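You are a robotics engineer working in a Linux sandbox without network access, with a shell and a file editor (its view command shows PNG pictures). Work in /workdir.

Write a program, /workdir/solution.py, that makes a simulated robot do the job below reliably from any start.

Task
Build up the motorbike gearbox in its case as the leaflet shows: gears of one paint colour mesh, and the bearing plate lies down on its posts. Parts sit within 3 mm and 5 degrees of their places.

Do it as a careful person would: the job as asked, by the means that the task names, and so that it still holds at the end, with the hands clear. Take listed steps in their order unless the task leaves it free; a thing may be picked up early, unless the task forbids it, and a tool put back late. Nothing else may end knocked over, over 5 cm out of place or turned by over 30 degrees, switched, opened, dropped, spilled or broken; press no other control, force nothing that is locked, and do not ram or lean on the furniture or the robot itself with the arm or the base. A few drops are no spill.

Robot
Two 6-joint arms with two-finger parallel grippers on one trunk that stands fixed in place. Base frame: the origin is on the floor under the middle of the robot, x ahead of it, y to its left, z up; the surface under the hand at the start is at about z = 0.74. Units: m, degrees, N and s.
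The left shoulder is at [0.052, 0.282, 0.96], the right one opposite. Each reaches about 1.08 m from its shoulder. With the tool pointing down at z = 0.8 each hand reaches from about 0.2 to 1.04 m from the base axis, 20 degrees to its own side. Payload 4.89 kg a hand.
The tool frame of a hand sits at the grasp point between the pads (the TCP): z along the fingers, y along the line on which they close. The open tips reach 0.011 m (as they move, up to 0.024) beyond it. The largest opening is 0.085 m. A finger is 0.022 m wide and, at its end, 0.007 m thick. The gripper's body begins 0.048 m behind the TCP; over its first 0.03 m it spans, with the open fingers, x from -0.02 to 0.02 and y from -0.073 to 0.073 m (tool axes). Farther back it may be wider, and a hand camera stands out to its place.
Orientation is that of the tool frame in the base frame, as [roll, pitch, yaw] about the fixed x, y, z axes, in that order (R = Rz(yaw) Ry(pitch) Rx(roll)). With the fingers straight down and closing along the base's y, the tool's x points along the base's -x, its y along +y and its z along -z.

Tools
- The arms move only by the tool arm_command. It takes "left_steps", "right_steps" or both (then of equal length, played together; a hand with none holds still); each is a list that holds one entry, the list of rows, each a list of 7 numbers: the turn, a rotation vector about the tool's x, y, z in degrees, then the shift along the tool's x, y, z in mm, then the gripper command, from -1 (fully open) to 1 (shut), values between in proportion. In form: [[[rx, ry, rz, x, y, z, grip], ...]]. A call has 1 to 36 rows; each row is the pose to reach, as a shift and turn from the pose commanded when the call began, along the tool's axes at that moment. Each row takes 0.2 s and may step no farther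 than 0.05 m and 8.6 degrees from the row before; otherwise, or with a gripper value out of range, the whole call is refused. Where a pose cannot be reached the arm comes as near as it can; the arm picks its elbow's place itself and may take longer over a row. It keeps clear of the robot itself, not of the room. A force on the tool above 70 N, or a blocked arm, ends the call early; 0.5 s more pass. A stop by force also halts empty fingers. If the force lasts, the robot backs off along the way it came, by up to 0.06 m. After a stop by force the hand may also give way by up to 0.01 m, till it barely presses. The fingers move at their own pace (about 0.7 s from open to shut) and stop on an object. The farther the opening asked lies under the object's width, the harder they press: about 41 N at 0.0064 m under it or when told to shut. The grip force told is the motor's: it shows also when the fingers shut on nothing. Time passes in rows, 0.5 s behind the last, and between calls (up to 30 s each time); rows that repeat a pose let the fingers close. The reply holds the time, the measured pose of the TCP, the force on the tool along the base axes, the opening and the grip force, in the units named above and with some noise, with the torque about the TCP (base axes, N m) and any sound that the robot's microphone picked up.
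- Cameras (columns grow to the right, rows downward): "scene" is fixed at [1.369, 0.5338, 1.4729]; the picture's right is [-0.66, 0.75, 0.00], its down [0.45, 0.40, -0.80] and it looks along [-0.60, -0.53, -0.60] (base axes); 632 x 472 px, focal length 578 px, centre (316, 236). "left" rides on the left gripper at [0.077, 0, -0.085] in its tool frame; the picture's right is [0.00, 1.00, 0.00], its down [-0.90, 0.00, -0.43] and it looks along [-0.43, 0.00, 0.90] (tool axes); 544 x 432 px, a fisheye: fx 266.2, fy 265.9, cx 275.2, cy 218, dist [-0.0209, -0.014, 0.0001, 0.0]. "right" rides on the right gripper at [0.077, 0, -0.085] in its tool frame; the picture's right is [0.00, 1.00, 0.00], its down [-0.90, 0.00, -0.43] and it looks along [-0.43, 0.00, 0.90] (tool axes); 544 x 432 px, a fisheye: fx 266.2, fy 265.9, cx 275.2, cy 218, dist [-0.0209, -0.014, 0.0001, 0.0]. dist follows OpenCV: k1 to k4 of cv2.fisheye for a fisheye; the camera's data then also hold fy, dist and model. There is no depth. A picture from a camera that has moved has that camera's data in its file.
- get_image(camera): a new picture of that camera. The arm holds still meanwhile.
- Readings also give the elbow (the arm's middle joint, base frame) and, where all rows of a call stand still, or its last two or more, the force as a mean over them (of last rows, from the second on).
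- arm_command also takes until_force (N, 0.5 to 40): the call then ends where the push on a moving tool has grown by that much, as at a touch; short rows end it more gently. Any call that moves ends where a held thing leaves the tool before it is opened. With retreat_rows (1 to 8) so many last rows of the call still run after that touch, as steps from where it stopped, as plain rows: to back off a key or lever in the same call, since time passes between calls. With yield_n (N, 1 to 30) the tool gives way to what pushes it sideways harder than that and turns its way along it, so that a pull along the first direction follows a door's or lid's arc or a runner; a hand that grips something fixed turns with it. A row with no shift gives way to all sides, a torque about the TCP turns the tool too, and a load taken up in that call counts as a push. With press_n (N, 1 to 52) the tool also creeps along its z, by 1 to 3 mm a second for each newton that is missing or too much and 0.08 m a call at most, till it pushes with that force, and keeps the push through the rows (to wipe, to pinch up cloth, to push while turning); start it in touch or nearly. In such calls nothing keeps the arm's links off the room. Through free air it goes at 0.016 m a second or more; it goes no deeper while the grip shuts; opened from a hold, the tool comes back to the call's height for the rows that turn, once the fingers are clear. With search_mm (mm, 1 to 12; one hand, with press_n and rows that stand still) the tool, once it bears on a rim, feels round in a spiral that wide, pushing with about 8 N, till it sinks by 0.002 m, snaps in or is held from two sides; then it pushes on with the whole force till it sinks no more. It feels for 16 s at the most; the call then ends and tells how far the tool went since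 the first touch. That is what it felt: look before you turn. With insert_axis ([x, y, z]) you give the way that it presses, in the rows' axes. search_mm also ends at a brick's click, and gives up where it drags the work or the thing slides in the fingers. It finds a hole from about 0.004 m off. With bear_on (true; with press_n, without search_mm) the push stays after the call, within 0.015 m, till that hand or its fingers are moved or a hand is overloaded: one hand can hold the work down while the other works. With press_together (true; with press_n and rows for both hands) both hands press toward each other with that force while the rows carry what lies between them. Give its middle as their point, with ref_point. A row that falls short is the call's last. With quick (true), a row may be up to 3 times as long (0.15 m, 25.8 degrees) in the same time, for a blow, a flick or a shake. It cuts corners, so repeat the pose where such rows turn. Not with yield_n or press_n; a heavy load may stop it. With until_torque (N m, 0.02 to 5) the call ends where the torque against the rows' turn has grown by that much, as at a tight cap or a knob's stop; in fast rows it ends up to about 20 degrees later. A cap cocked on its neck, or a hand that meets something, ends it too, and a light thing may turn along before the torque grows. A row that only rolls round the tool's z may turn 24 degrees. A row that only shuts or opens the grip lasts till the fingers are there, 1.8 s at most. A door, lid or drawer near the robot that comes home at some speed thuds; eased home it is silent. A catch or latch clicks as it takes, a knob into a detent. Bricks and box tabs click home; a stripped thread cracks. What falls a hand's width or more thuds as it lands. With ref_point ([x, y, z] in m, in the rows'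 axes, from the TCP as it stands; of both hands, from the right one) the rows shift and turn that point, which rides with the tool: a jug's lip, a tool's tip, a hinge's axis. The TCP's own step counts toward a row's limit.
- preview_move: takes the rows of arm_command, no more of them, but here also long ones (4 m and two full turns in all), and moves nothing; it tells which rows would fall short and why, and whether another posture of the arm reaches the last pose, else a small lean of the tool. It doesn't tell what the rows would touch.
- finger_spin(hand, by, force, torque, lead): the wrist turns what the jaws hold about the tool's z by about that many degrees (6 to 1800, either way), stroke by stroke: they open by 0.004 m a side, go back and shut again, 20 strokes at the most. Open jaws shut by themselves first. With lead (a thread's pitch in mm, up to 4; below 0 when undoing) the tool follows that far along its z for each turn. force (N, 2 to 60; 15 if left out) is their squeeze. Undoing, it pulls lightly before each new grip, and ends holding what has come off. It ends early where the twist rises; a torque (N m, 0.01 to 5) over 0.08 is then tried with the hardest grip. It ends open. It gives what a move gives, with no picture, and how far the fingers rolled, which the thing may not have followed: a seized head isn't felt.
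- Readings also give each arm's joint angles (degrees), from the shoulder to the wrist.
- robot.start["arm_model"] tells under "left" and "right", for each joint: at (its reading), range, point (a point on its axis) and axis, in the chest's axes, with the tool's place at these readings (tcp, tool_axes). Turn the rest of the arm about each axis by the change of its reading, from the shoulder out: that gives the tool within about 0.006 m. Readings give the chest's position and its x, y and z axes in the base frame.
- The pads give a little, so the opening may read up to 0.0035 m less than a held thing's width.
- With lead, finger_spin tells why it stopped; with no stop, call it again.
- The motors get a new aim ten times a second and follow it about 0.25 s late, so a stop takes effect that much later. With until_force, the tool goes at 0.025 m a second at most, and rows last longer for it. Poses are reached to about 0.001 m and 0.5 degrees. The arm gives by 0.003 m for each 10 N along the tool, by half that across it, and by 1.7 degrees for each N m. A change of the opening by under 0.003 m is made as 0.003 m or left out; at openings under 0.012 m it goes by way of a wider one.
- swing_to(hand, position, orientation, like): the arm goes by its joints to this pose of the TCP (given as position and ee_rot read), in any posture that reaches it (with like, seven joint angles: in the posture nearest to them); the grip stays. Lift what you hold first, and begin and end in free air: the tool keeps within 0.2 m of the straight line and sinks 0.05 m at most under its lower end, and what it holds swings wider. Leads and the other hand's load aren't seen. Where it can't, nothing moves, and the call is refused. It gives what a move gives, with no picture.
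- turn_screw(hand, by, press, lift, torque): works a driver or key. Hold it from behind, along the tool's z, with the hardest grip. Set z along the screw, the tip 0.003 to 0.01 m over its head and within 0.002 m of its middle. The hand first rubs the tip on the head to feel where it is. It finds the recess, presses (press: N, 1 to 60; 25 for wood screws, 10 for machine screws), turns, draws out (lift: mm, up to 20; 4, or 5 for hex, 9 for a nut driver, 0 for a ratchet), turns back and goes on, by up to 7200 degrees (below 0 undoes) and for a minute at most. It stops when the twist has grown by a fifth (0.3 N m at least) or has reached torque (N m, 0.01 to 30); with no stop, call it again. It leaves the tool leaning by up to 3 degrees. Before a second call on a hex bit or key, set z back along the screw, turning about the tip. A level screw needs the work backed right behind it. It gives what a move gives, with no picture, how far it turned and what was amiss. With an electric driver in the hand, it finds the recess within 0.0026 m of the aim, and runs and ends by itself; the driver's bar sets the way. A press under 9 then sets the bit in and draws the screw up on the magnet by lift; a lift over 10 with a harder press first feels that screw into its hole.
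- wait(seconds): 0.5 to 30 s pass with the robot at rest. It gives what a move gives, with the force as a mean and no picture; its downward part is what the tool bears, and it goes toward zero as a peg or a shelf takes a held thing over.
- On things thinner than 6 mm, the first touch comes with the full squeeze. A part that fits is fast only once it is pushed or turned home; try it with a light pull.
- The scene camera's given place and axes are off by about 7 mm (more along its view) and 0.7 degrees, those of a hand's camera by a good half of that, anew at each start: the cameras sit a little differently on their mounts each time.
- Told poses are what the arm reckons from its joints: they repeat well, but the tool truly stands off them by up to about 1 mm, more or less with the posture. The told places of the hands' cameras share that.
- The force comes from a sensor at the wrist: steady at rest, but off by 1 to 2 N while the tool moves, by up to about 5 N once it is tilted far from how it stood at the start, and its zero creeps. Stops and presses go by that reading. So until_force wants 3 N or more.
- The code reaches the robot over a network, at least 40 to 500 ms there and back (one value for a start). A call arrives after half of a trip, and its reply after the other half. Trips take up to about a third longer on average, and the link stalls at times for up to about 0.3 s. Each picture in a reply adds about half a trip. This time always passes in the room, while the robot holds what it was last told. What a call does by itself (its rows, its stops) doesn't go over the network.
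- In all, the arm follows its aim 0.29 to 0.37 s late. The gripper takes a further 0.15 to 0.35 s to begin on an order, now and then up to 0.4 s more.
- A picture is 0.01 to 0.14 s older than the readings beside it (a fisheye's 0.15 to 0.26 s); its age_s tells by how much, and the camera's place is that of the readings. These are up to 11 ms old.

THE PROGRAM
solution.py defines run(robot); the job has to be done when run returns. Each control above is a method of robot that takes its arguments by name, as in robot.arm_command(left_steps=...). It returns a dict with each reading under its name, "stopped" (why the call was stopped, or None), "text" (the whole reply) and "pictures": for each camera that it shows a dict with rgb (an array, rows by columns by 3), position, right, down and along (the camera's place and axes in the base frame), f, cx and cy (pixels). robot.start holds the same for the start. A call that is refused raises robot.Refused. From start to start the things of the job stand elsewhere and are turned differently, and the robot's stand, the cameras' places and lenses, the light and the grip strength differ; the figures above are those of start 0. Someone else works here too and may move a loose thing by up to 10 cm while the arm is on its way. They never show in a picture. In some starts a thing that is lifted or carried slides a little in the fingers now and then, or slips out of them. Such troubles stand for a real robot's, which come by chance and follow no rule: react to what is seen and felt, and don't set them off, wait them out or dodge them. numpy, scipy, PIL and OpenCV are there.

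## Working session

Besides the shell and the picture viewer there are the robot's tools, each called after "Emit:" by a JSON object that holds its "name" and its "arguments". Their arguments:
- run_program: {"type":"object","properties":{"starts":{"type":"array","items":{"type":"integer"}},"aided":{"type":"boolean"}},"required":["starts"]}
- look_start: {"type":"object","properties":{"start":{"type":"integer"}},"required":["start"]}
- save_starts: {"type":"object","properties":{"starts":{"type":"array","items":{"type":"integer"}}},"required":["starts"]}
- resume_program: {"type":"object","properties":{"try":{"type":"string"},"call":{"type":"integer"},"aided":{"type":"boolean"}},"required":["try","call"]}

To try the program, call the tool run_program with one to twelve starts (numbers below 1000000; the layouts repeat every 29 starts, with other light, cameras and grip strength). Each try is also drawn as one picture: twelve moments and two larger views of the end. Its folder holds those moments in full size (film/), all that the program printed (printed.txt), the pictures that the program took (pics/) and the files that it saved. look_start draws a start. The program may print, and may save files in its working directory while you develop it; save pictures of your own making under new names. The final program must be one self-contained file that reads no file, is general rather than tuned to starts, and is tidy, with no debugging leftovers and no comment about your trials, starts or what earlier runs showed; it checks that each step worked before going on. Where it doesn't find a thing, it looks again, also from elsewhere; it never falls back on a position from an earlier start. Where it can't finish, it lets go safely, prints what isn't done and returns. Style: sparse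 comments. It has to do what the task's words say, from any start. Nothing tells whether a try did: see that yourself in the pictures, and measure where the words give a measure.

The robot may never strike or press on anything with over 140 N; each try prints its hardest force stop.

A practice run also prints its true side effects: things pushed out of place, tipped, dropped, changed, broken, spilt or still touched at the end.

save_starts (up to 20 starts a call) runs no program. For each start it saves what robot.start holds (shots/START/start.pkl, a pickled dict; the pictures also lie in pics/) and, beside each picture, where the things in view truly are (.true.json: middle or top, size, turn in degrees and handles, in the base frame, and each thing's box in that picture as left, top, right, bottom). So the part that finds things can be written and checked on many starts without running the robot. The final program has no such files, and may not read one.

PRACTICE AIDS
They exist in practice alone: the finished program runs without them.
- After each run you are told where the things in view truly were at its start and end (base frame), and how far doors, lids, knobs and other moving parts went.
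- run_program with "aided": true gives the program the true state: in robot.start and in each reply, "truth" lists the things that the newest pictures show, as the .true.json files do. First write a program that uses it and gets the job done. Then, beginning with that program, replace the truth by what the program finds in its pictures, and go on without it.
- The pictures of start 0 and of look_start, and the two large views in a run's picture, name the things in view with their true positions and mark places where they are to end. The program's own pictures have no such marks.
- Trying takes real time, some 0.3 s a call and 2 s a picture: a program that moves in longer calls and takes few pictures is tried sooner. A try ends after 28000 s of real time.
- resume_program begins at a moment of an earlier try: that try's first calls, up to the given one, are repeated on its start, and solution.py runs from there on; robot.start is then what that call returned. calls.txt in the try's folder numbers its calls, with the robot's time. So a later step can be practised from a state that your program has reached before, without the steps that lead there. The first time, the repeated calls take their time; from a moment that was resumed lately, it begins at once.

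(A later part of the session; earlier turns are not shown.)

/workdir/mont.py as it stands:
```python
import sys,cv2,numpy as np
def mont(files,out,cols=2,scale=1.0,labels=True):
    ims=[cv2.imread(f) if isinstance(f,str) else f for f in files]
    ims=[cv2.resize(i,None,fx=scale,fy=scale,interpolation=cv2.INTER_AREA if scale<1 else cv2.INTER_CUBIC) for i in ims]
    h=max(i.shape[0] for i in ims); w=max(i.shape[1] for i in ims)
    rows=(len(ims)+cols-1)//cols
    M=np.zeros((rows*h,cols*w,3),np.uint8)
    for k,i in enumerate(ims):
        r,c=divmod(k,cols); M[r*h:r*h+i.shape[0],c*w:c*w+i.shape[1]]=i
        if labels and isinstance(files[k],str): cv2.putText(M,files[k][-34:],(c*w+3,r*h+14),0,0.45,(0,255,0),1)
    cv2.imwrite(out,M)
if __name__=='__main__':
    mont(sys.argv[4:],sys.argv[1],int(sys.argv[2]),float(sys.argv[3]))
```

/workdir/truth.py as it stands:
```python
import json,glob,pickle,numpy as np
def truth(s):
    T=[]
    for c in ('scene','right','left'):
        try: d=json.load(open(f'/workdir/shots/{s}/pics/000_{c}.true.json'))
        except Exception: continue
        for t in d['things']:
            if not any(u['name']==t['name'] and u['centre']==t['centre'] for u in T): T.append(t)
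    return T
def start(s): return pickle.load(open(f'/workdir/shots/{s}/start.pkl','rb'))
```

```bash
cd /workdir; ls -R . | grep -v 000_ | head -30; python3 -c "
from truth import *
for s in (4,8,28,18):
    for t in truth(s):
        if t['tilt']: print(s,t)
for t in truth(4): print(t)
"
```

```text
.:
mont.py
pics
runs
shots
start0
truth.py
v

./pics:

./runs:
003_start4

./runs/003_start4:
pics

./runs/003_start4/pics:

./shots:
0
1
10
11
12
13
14
15
16
17
4 {'name': 'selector drum', 'centre': [0.891, 0.061, 0.755], 'size': [0.03, 0.03, 0.098], 'yaw': -93.0, 'tilt': 90, 'foot_top_z': [0.737, 0.772], 'box': [406, 233, 458, 249]}
8 {'name': 'selector drum', 'centre': [0.544, 0.002, 0.755], 'size': [0.03, 0.03, 0.098], 'yaw': -95.0, 'tilt': 90, 'foot_top_z': [0.734, 0.776], 'box': [314, 248, 359, 273]}
28 {'name': 'selector drum', 'centre': [0.835, -0.07, 0.755], 'size': [0.03, 0.03, 0.098], 'yaw': 86.0, 'tilt': 90, 'foot_top_z': [0.734, 0.776], 'box': [285, 280, 337, 306]}
18 {'name': 'case dowel', 'centre': [0.872, -0.074, 0.745], 'size': [0.01, 0.01, 0.026], 'yaw': 92.0, 'tilt': 90, 'foot_top_z': [0.738, 0.752], 'box': [341, 294, 353, 306]}
{'name': 'input shaft', 'centre': [0.867, -0.127, 0.795], 'size': [0.019, 0.019, 0.098], 'yaw': -84.0, 'tilt': 0, 'foot_top_z': [0.746, 0.844], 'box': [435, 281, 452, 319]}
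{'name': 'output shaft', 'centre': [0.813, -0.133, 0.795], 'size': [0.019, 0.019, 0.098], 'yaw': -84.0, 'tilt': 0, 'foot_top_z': [0.746, 0.844], 'box': [403, 285, 419, 323]}
{'name': 'selector drum', 'centre': [0.891, 0.061, 0.755], 'size': [0.03, 0.03, 0.098], 'yaw': -93.0, 'tilt': 90, 'foot_top_z': [0.737, 0.772], 'box': [406, 233, 458, 249]}
{'name': 'first input gear', 'centre': [0.695, 0.247, 0.746], 'size': [0.028, 0.028, 0.012], 'yaw': 126.0, 'tilt': 0, 'foot_top_z': [0.74, 0.752], 'box': [320, 182, 333, 194]}
{'name': 'first output gear', 'centre': [0.831, 0.272, 0.746], 'size': [0.059, 0.059, 0.012], 'yaw': 127.0, 'tilt': 0, 'foot_top_z': [0.74, 0.752], 'box': [373, 170, 400, 189]}
{'name': 'second input gear', 'centre': [0.893, 0.125, 0.746], 'size': [0.034, 0.033, 0.012], 'yaw': 74.0, 'tilt': 0, 'foot_top_z': [0.74, 0.752], 'box': [418, 215, 435, 230]}
{'name': 'second output gear', 'centre': [0.806, 0.169, 0.746], 'size': [0.054, 0.054, 0.012], 'yaw': 107.0, 'tilt': 0, 'foot_top_z': [0.74, 0.752], 'box': [369, 200, 394, 219]}
{'name': 'third input gear', 'centre': [0.604, 0.138, 0.746], 'size': [0.039, 0.039, 0.012], 'yaw': -12.0, 'tilt': 0, 'foot_top_z': [0.74, 0.752], 'box': [275, 214, 294, 230]}
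{'name': 'third output gear', 'centre': [0.633, 0.043, 0.746], 'size': [0.049, 0.049, 0.012], 'yaw': 69.0, 'tilt': 0, 'foot_top_z': [0.74, 0.752], 'box': [287, 244, 313, 266]}
{'name': 'fourth input gear', 'centre': [0.528, 0.192, 0.746], 'size': [0.045, 0.046, 0.012], 'yaw': 167.0, 'tilt': 0, 'foot_top_z': [0.74, 0.752], 'box': [238, 197, 260, 215]}
{'name': 'fourth output gear', 'centre': [0.698, 0.183, 0.746], 'size': [0.042, 0.042, 0.012], 'yaw': 21.0, 'tilt': 0, 'foot_top_z': [0.74, 0.752], 'box': [319, 199, 339, 215]}
{'name': 'thrust collar', 'centre': [0.886, -0.057, 0.745], 'size': [0.024, 0.023, 0.01], 'yaw': 77.0, 'tilt': 0, 'foot_top_z': [0.74, 0.75], 'box': [434, 284, 444, 297]}
{'name': 'case dowel', 'centre': [0.545, 0.002, 0.753], 'size': [0.01, 0.01, 0.026], 'yaw': -156.0, 'tilt': 0, 'foot_top_z': [0.74, 0.766], 'box': [250, 263, 256, 276]}
{'name': 'thrust collar', 'centre': [0.658, -0.051, 0.745], 'size': [0.024, 0.023, 0.01], 'yaw': 59.0, 'tilt': 0, 'foot_top_z': [0.74, 0.75], 'box': [309, 285, 322, 299]}
{'name': 'case dowel', 'centre': [0.951, -0.186, 0.753], 'size': [0.01, 0.01, 0.026], 'yaw': -137.0, 'tilt': 0, 'foot_top_z': [0.74, 0.766], 'box': [493, 339, 502, 353]}
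{'name': 'bearing plate', 'centre': [0.71, -0.25, 0.745], 'size': [0.192, 0.04, 0.01], 'yaw': -141.0, 'tilt': 0, 'foot_top_z': [0.74, 0.75], 'box': [298, 345, 405, 439]}
```

View /workdir/runs/003_start4/pics/000_scene.png

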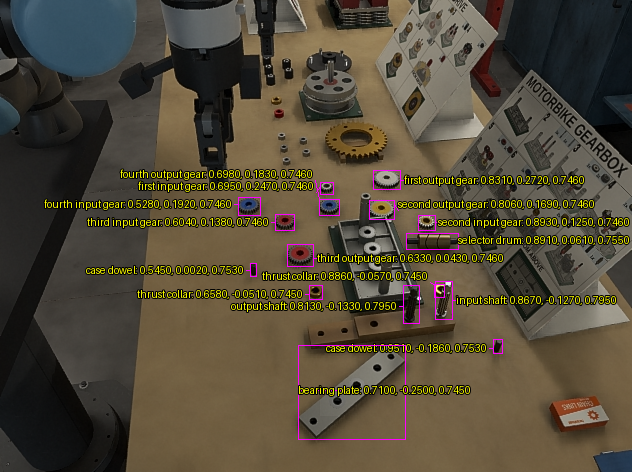

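```bash
cd /workdir; python3 mont.py v/a.png 2 1.7 shots/{4,1}/pics/000_left.png shots/{4,1}/pics/000_right.png
```

```text
(no output)
```

View /workdir/v/a.png

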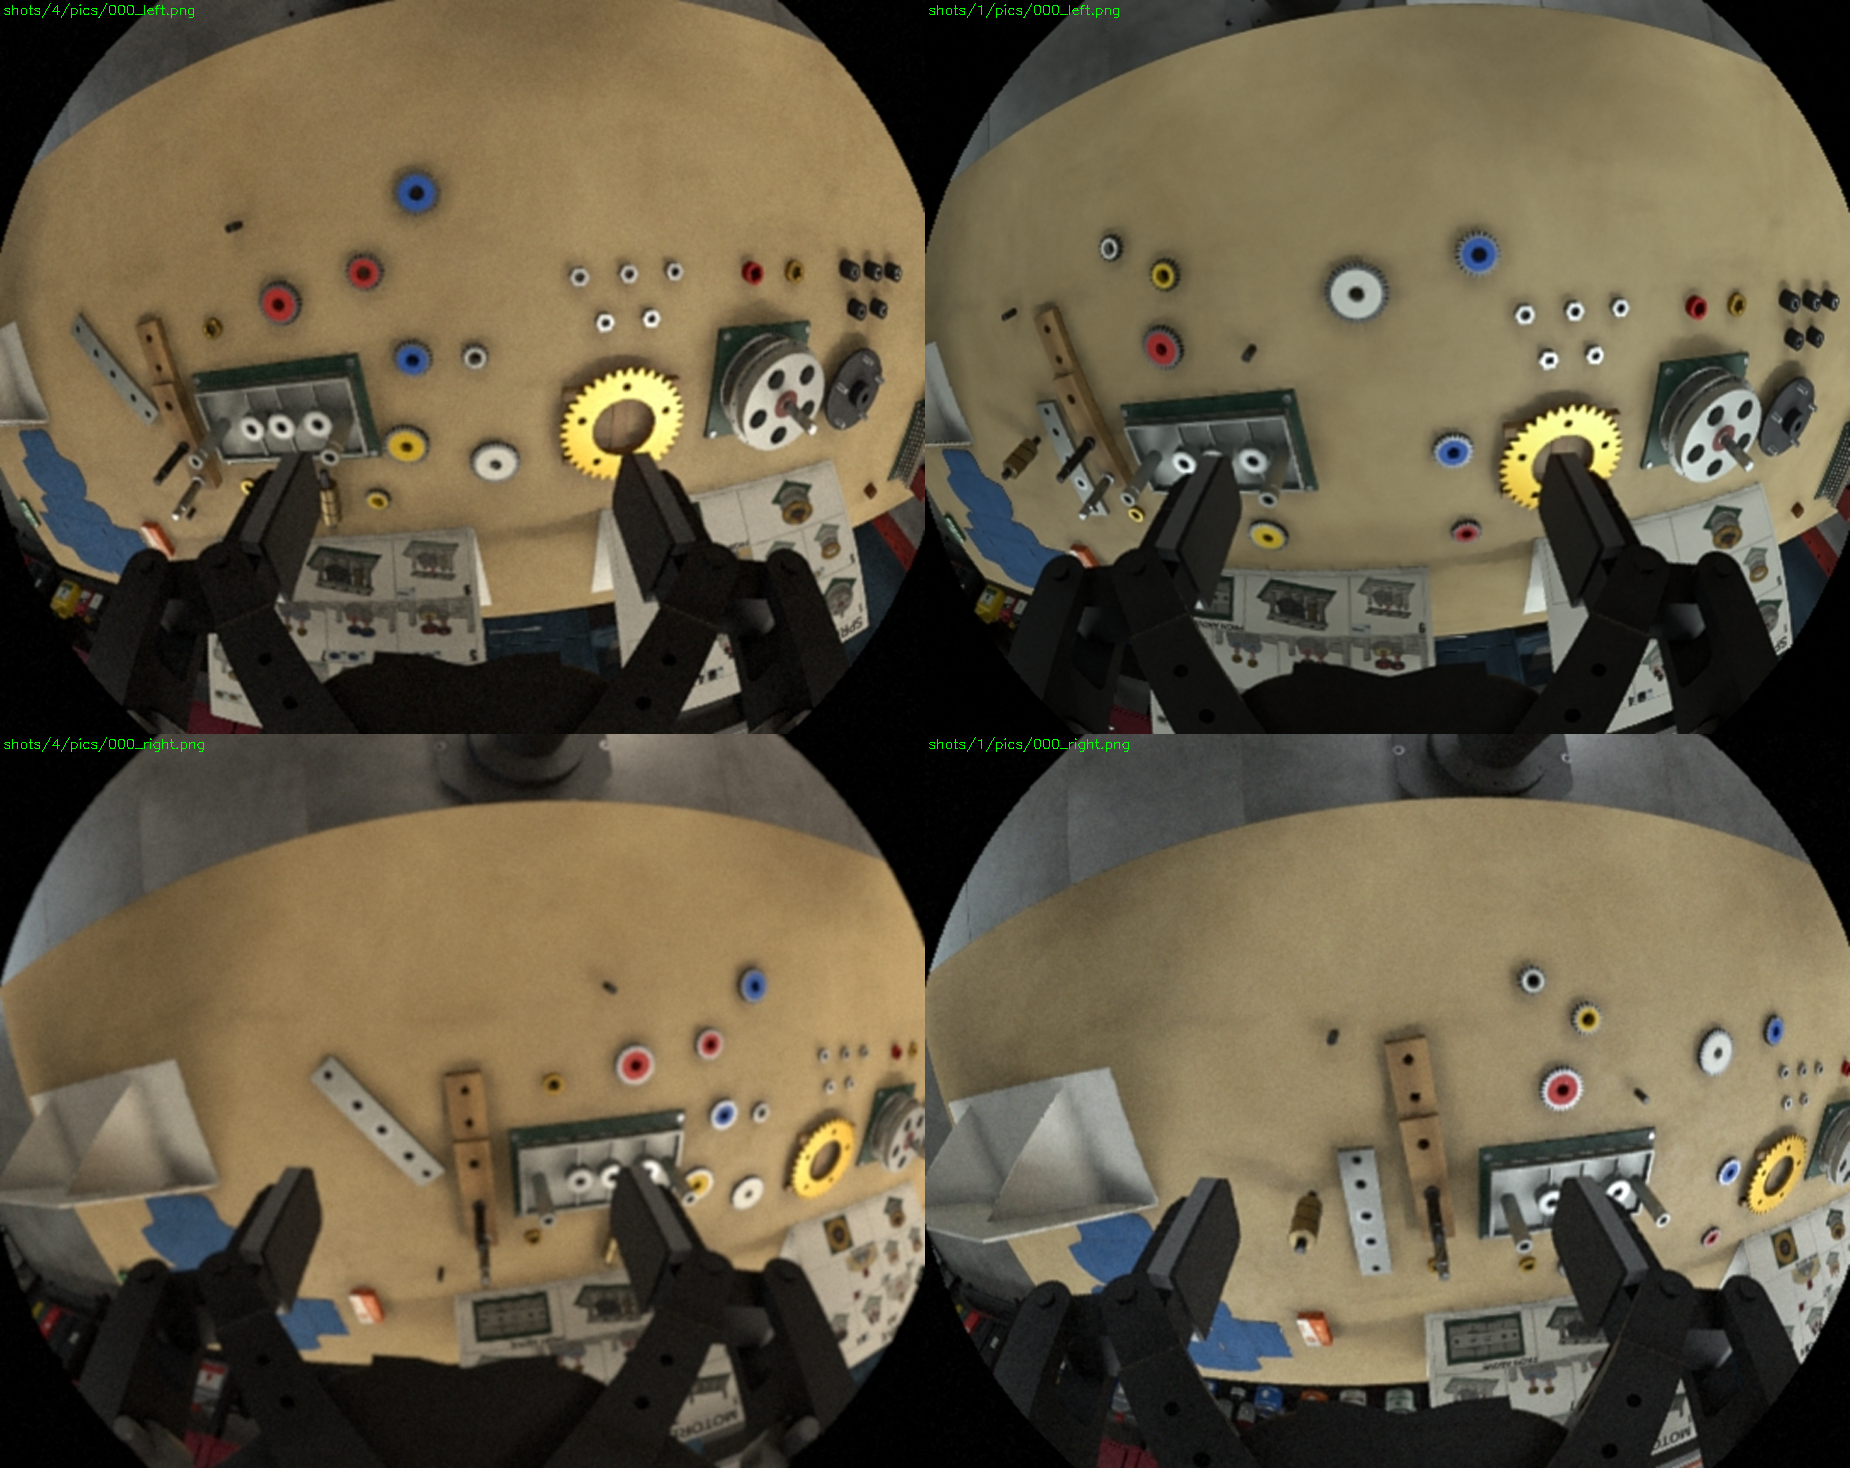

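```bash
cd /workdir; cat > cam.py <<'E'
import numpy as np, json, cv2
def load(path):
    d=json.load(open(path.replace('.png','.json')))
    for k in ('position','right','down','along'): d[k]=np.array(d[k])
    d['rgb']=cv2.imread(path)[:,:,::-1].copy()
    return d
def proj(c,P):
    P=np.asarray(P,float)-c['position']
    x,y,z=P@c['right'],P@c['down'],P@c['along']
    if c.get('model')=='fisheye':
        r=np.hypot(x,y)+1e-12; th=np.arctan2(r,z); k=c['dist']; t2=th*th
        td=th*(1+t2*(k[0]+t2*(k[1]+t2*(k[2]+t2*k[3]))))
        return np.stack([c['cx']+c['f']*td*x/r,c['cy']+c['fy']*td*y/r],-1)
    return np.stack([c['cx']+c['f']*x/z,c['cy']+c['f']*y/z],-1)
def ray(c,uv):
    uv=np.asarray(uv,float)
    a=(uv[...,0]-c['cx'])/c['f']; b=(uv[...,1]-c['cy'])/c.get('fy',c['f'])
    if c.get('model')=='fisheye':
        td=np.hypot(a,b)+1e-12; th=td.copy(); k=c['dist']
        for _ in range(12):
            t2=th*th; th=td/(1+t2*(k[0]+t2*(k[1]+t2*(k[2]+t2*k[3]))))
        s=np.sin(th)/td; d=np.stack([a*s,b*s,np.cos(th)],-1)
    else:
        d=np.stack([a,b,np.ones_like(a)],-1); d/=np.linalg.norm(d,axis=-1,keepdims=True)
    return d@np.array([c['right'],c['down'],c['along']])
def hit(c,uv,z):
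    d=ray(c,uv); return c['position']+d*((z-c['position'][2])/d[...,2])[...,None]
def tri(cs,uvs):
    A=np.zeros((3,3));b=np.zeros(3)
    for c,uv in zip(cs,uvs):
        d=ray(c,uv);M=np.eye(3)-np.outer(d,d);A+=M;b+=M@c['position']
    return np.linalg.solve(A,b)
def ortho(c,x0,x1,y0,y1,z,res):
    X,Y=np.meshgrid(np.arange(x0,x1,res),np.arange(y0,y1,res),indexing='ij')
    uv=proj(c,np.stack([X,Y,np.full_like(X,z)],-1)).astype(np.float32)
    return cv2.remap(c['rgb'],uv[...,0],uv[...,1],cv2.INTER_CUBIC)
E
python3 -c "
from cam import *
c=load('shots/4/pics/000_scene.png'); print(hit(c,[[440,187],[530,337],[365,200],[343,310],[424,300]],0.74))
c=load('shots/0/pics/000_scene.png'); print(hit(c,[[808/2.5,492/2.5],[1185/2.5,707/2.5],[1310/2.5,607/2.5]],0.74))
r=load('shots/0/pics/000_right.png')
print(tri([c,r],[[808/2.5,492/2.5],[250,130]]))
"
cat > solution.py <<'E'
import numpy as np, time, pickle
from scipy.spatial.transform import Rotation as Rot
def pose(r,h): return np.array(r[h+'_position']), Rot.from_euler('xyz',r[h+'_ee_rot'],degrees=True)
def down(yaw=0,pitch=0):
    return Rot.from_euler('z',yaw,degrees=True)*Rot.from_euler('y',-pitch,degrees=True)*Rot.from_matrix(np.diag([-1.,1,-1]))
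class A:
    def __init__(s,robot): s.robot=robot; s.r=robot.start
    def go(s,h,p,R,g=-1,**kw):
        p0,R0=pose(s.r,h); d=R0.inv().apply(np.array(p)-p0)*1000; w=(R0.inv()*R).as_rotvec(degrees=True)
        n=int(max(np.linalg.norm(d)/45,np.linalg.norm(w)/8,1))+1
        rows=[list(w*k/n)+list(d*k/n)+[g] for k in range(1,n+1)]
        t=time.time()
        s.r=s.robot.arm_command(**{h+'_steps':[rows]},**kw)
        print('go',h,np.round(p,4),'dt',round(time.time()-t,2),list(s.r.get('pictures',{}).keys()),s.r[h+'_position'],s.r[h+'_ee_rot'],s.r['stopped'])
    def pic(s,h):
        t=time.time(); r=s.robot.get_image(camera=h); print('pic',round(time.time()-t,2),list(r.keys())); return r
def run(robot):
    a=A(robot)
    print(robot.start.get('truth'))
    a.go('left',[0.5,0.45,1.1],down())
    print(a.r['text'])
    for y in (-0.12,0.0,0.12):
      for z,x in ((0.97,0.93),(0.87,0.88)):
        a.go('right',[x,y,z],down(0,40))
        r=a.pic('right')
    print(r['text'])
    a.go('right',[0.78,0.02,0.95],down(0,0)); a.pic('right')
    a.go('right',[0.78,0.02,0.88],down(0,0)); a.pic('right')
    a.go('right',[0.83,0.02,0.88],down(0,0)); a.pic('right')
    a.go('right',[0.85,-0.13,0.90],down(0,0)); a.pic('right')
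    a.go('right',[0.73,-0.25,0.86],down(0,0)); a.pic('right')
    a.go('right',[0.71,-0.25,0.80],down(0,0)); a.pic('right')
    a.go('right',[0.63,-0.15,0.90],down(0,0))
    a.go('right',[0.633,0.043,0.85],down(0,0)); a.pic('right')
    a.go('right',[0.633,0.043,0.775],down(0,0)); a.pic('right')
    a.go('right',[0.658,-0.051,0.785],down(0,0)); a.pic('right')
    a.go('right',[0.545,0.002,0.79],down(0,0)); a.pic('right')
    a.go('right',[0.545,0.002,0.95],down(0,0))
    a.go('right',[0.89,0.06,0.95],down(0,0))
    a.go('right',[0.891,0.061,0.82],down(0,0)); a.pic('right')
E
```

```text
[[ 0.92695968  0.21598879  0.74      ]
 [ 1.0011448  -0.17819704  0.74      ]
 [ 0.76098051  0.17776122  0.74      ]
 [ 0.69570825 -0.11260988  0.74      ]
 [ 0.83925644 -0.09476601  0.74      ]]
[[ 0.51266517 -0.20359385  0.74      ]
 [ 0.54873239  0.20908761  0.74      ]
 [ 0.36772311  0.22428155  0.74      ]]
[ 0.50571864 -0.21289623  0.73316489]
```

Emit:
{"name": "run_program", "arguments": {"starts": [4], "aided": true}}

```text
start 4: the program ran to its end; ended at 39 s after 38 calls; force stops 0; side effects: none; picture: runs/004_start4/film.png
truly, at the start (base frame, m): input shaft middle [0.867, -0.127, 0.795], turned -84.0 degrees; output shaft middle [0.813, -0.133, 0.795], turned -84.0 degrees; selector drum middle [0.891, 0.061, 0.755], turned -93.0 degrees; first input gear middle [0.695, 0.247, 0.746], turned 126.0 degrees; first output gear middle [0.831, 0.272, 0.746], turned 127.0 degrees; second input gear middle [0.893, 0.125, 0.746], turned 74.0 degrees; second output gear middle [0.806, 0.169, 0.746], turned 107.0 degrees; third input gear middle [0.604, 0.138, 0.746], turned -12.0 degrees; third output gear middle [0.633, 0.043, 0.746],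 turned 69.0 degrees; fourth input gear middle [0.528, 0.192, 0.746], turned 167.0 degrees; fourth output gear middle [0.698, 0.183, 0.746], turned 21.0 degrees; thrust collar middle [0.886, -0.057, 0.745], turned 77.0 degrees; case dowel middle [0.545, 0.002, 0.753], turned -156.0 degrees; thrust collar middle [0.658, -0.051, 0.745], turned 59.0 degrees; case dowel middle [0.951, -0.186, 0.753], turned -137.0 degrees; bearing plate middle [0.71, -0.25, 0.745], turned -141.0 degrees
truly, at the end (base frame, m): input shaft middle [0.867, -0.127, 0.795], turned -84.0 degrees; output shaft middle [0.813, -0.133, 0.795], turned -84.0 degrees; selector drum middle [0.891, 0.061, 0.755], turned -93.0 degrees; first input gear middle [0.695, 0.247, 0.746], turned 126.0 degrees; first output gear middle [0.831, 0.272, 0.746], turned 127.0 degrees; second input gear middle [0.893, 0.125, 0.746], turned 74.0 degrees; second output gear middle [0.806, 0.169, 0.746], turned 107.0 degrees; third input gear middle [0.604, 0.138, 0.746], turned -12.0 degrees; third output gear middle [0.633, 0.043, 0.746], turned 69.0 degrees; fourth input gear middle [0.528, 0.192, 0.746], turned 167.0 degrees; fourth output gear middle [0.698, 0.183, 0.746], turned 21.0 degrees; thrust collar middle [0.886, -0.057, 0.745], turned 77.0 degrees; case dowel middle [0.545, 0.002, 0.753], turned -156.0 degrees; thrust collar middle [0.658, -0.051, 0.745], turned 59.0 degrees; case dowel middle [0.951, -0.186, 0.753], turned -137.0 degrees; bearing plate middle [0.71, -0.25, 0.745], turned -141.0 degrees
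.93 0.   0.97] dt 0.76 [] [0.9296, 0.0006, 0.9696] [-180.0, 39.8, -179.9] None
pic 0.76 ['stopped', 'text', 'taken', 'truth', 'pictures']
go right [0.88 0.   0.87] dt 0.72 [] [0.8811, -0.0007, 0.8698] [179.8, 40.2, 179.6] None
pic 0.82 ['stopped', 'text', 'taken', 'truth', 'pictures']
go right [0.93 0.12 0.97] dt 1.15 [] [0.9297, 0.1201, 0.9706] [179.9, 39.9, -179.8] None
pic 0.88 ['stopped', 'text', 'taken', 'truth', 'pictures']
go right [0.88 0.12 0.87] dt 0.73 [] [0.8805, 0.1199, 0.8701] [179.9, 40.1, -179.9] None
pic 0.76 ['stopped', 'text', 'taken', 'truth', 'pictures']
taken
go right [0.78 0.02 0.95] dt 1.1 [] [0.7799, 0.0214, 0.9505] [-179.8, 0.0, 179.8] None
pic 0.91 ['stopped', 'text', 'taken', 'truth', 'pictures']
go right [0.78 0.02 0.88] dt 1.22 [] [0.779, 0.0204, 0.88] [-179.8, -0.1, 179.8] None
pic 0.92 ['stopped', 'text', 'taken', 'truth', 'pictures']
go right [0.83 0.02 0.88] dt 0.58 [] [0.8299, 0.0194, 0.8792] [179.7, -0.2, -179.7] None
pic 0.83 ['stopped', 'text', 'taken', 'truth', 'pictures']
go right [ 0.85 -0.13  0.9 ] dt 0.74 [] [0.8495, -0.1297, 0.9004] [-179.9, 0.4, 179.9] None
pic 0.86 ['stopped', 'text', 'taken', 'truth', 'pictures']
go right [ 0.73 -0.25  0.86] dt 0.76 [] [0.7296, -0.2503, 0.8604] [180.0, 0.1, 179.9] None
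pic 0.76 ['stopped', 'text', 'taken', 'truth', 'pictures']
go right [ 0.71 -0.25  0.8 ] dt 0.58 [] [0.7101, -0.249, 0.8001] [-179.9, -0.1, 179.9] None
pic 0.66 ['stopped', 'text', 'taken', 'truth', 'pictures']
go right [ 0.63 -0.15  0.9 ] dt 0.72 [] [0.6303, -0.1507, 0.9009] [-179.8, 0.0, 179.9] None
go right [0.633 0.043 0.85 ] dt 0.88 [] [0.6318, 0.0435, 0.8507] [179.9, -0.3, -179.6] None
pic 0.78 ['stopped', 'text', 'taken', 'truth', 'pictures']
go right [0.633 0.043 0.775] dt 0.62 [] [0.6332, 0.0431, 0.775] [179.8, 0.2, 179.8] None
pic 0.69 ['stopped', 'text', 'taken', 'truth', 'pictures']
go right [ 0.658 -0.051  0.785] dt 0.72 [] [0.6582, -0.0514, 0.7854] [179.9, -0.2, 179.9] None
pic 0.68 ['stopped', 'text', 'taken', 'truth', 'pictures']
go right [0.545 0.002 0.79 ] dt 0.71 [] [0.5446, 0.0018, 0.789] [-179.8, 0.2, 179.9] None
pic 0.67 ['stopped', 'text', 'taken', 'truth', 'pictures']
go right [0.545 0.002 0.95 ] dt 0.76 [] [0.5449, 0.0018, 0.9499] [180.0, -0.2, -179.6] None
go right [0.89 0.06 0.95] dt 1.24 [] [0.8236, 0.047, 0.9499] [179.8, 0.3, 179.9] None
go right [0.891 0.061 0.82 ] dt 0.49 [] [0.8284, 0.0479, 0.9382] [179.7, 0.5, 179.9] None
pic 0.73 ['stopped', 'text', 'taken', 'truth', 'pictures']
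```

```bash
cd /workdir; ls -R runs/004_start4 | head -80; cut -c1-400 runs/004_start4/printed.txt | head -40; cut -c1-300 runs/004_start4/calls.txt | tail -8
```

```text
runs/004_start4:
calls.txt
film
film.png
pics
printed.txt
solution.py

runs/004_start4/film:
00_0s.png
01_6s.png
02_6s.png
03_13s.png
04_19s.png
05_19s.png
06_24s.png
07_24s.png
08_29s.png
09_35s.png
10_35s.png
11_39s.png

runs/004_start4/pics:
000_left.json
000_left.png
000_right.json
000_right.png
000_scene.json
000_scene.png
003_right.json
003_right.png
006_right.json
006_right.png
008_right.json
008_right.png
010_right.json
010_right.png
013_right.json
013_right.png
015_right.json
015_right.png
017_right.json
017_right.png
020_right.json
020_right.png
022_right.json
022_right.png
024_right.json
024_right.png
026_right.json
026_right.png
029_right.json
029_right.png
033_right.json
033_right.png
035_right.json
035_right.png
037_right.json
037_right.png
039_right.json
039_right.png
044_right.json
044_right.png
[{'name': 'input shaft', 'centre': [0.867, -0.127, 0.795], 'size': [0.019, 0.019, 0.098], 'yaw': -84.0, 'tilt': 0, 'foot_top_z': [0.746, 0.844]}, {'name': 'output shaft', 'centre': [0.813, -0.133, 0.795], 'size': [0.019, 0.019, 0.098], 'yaw': -84.0, 'tilt': 0, 'foot_top_z': [0.746, 0.844]}, {'name': 'selector drum', 'centre': [0.891, 0.061, 0.755], 'size': [0.03, 0.03, 0.098], 'yaw': -93.0, 'tilt'
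go left [0.5  0.45 1.1 ] dt 0.97 [] [0.4992, 0.45, 1.1001] [-179.8, 0.1, 179.9] None
time_s: 2.0
left_position: [0.4992, 0.45, 1.1001]
left_ee_rot: [-179.8, 0.1, 179.9]
left_contact_force: [0.3, -0.7, -0.3]
left_torque: [0.1, 0.04, 0.0]
left_finger_gap: 0.0851
left_grip_force: 0.1
left_joint angles: [-21.7, -9.6, 0.0, 105.0, 95.4, 89.8, -21.8]
left_elbow: [-0.003, 0.3871, 1.3789]
right_position: [0.5405, -0.1476, 1.1163]
right_ee_rot: [-180.0, 0.0, 180.0]
right_contact_force: [-0.3, -0.2, 0.1]
right_torque: [0.03, -0.05, 0.01]
right_finger_gap: 0.0851
right_grip_force: 0.2
right_joint angles: [15.5, 6.0, 0.0, 87.5, 93.6, 90.0, 15.5]
right_elbow: [0.101, -0.401, 1.383]
left joints allow a turn about the tool's z of: [150.0, -190.0]
chest position: [-0.0001, 0.0, 0.96]
chest axes: [[1.0, 0.0001, 0.0], [-0.0001, 1.0, -0.0001], [0.0, 0.0001, 1.0]]
go right [ 0.93 -0.12  0.97] dt 1.24 [] [0.9299, -0.1201, 0.9702] [179.8, 39.7, 179.6] None
pic 1.06 ['stopped', 'text', 'taken', 'truth', 'pictures']
go right [ 0.88 -0.12  0.87] dt 0.69 [] [0.8807, -0.1209, 0.8699] [-179.7, 40.4, -179.5] None
pic 0.85 ['stopped', 'text', 'taken', 'truth', 'pictures']
go right [0.93 0.   0.97] dt 0.76 [] [0.9296, 0.0006, 0.9696] [-180.0, 39.8, -179.9] None
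pic 0.76 ['stopped', 'text', 'taken', 'truth', 'pictures']
go right [0.88 0.   0.87] dt 0.72 [] [0.8811, -0.0007, 0.8698] [179.8, 40.2, 179.6] None
pic 0.82 ['stopped', 'text', 'taken', 'truth', 'pictures']
go right [0.93 0.12 0.97] dt 1.15 [] [0.9297, 0.1201, 0.9706] [179.9, 39.9, -179.8] None
pic 0.88 ['stopped', 'text', 'taken', 'truth', 'pictures']
go right [0.88 0.12 0.87] dt 0.73 [] [0.8805, 0.1199, 0.8701] [179.9, 40.1, -179.9] None
pic 0.76 ['stopped', 'text', 'taken', 'truth', 'pictures']
taken
go right [0.78 0.02 0.95] dt 1.1 [] [0.7799, 0.0214, 0.9505] [-179.8, 0.0, 179.8] None
pic 0.91 ['stopped', 'text', 'taken', 'truth', 'pictures']
go right [0.78 0.02 0.88] dt 1.22 [] [0.779, 0.0204, 0.88] [-179.8, -0.1, 179.8] None
pic 0.92 ['stopped', 'text', 'taken', 'truth', 'pictures']
go right [0.83 0.02 0.88] dt 0.58 [] [0.8299, 0.0194, 0.8792] [179.7, -0.2, -179.7] None
31 32.0 s arm_command
32 32.1 s get_image
33 33.6 s arm_command
34 33.7 s get_image
35 35.4 s arm_command
36 37.7 s arm_command
37 38.7 s arm_command
38 38.8 s get_image
```

View /workdir/runs/004_start4/film.png

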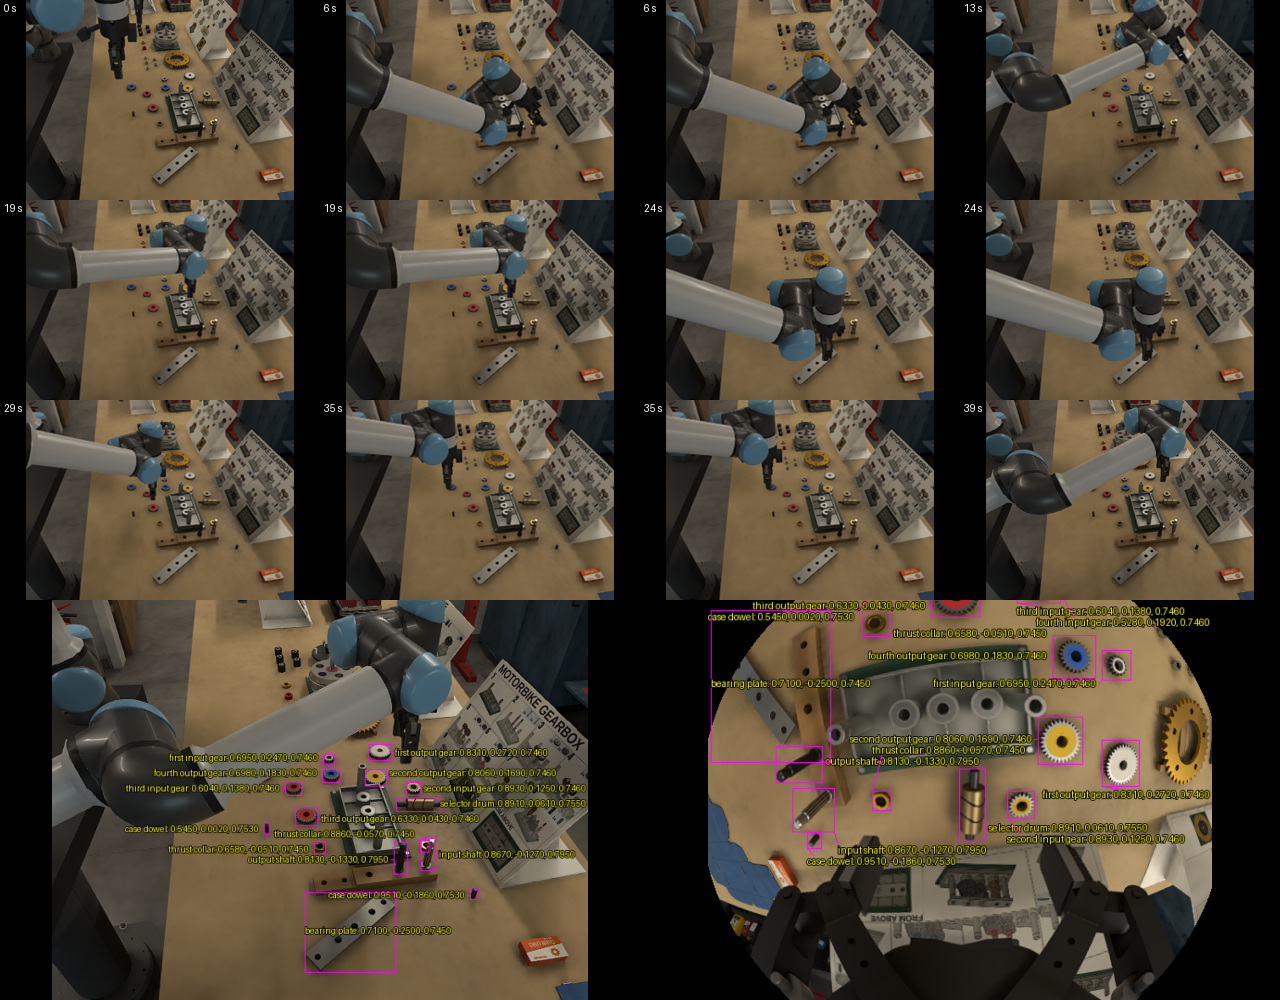

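```bash
cd /workdir; python3 -c "
from cam import *
from mont import mont
ims=[cv2.imread('runs/004_start4/pics/%03d_right.png'%i)[::-1,::-1][100:] for i in (3,6,8,10,13,15)]
mont(ims,'v/a.png',2,1.8)
ims=[cv2.imread('runs/004_start4/pics/%03d_right.png'%i) for i in (17,20,22,24,26,29)]
mont(ims,'v/b.png',3,1.2)
ims=[cv2.imread('runs/004_start4/pics/%03d_right.png'%i) for i in (33,35,37,39)]
mont(ims,'v/c.png',2,1.6)
"
```

```text
(no output)
```

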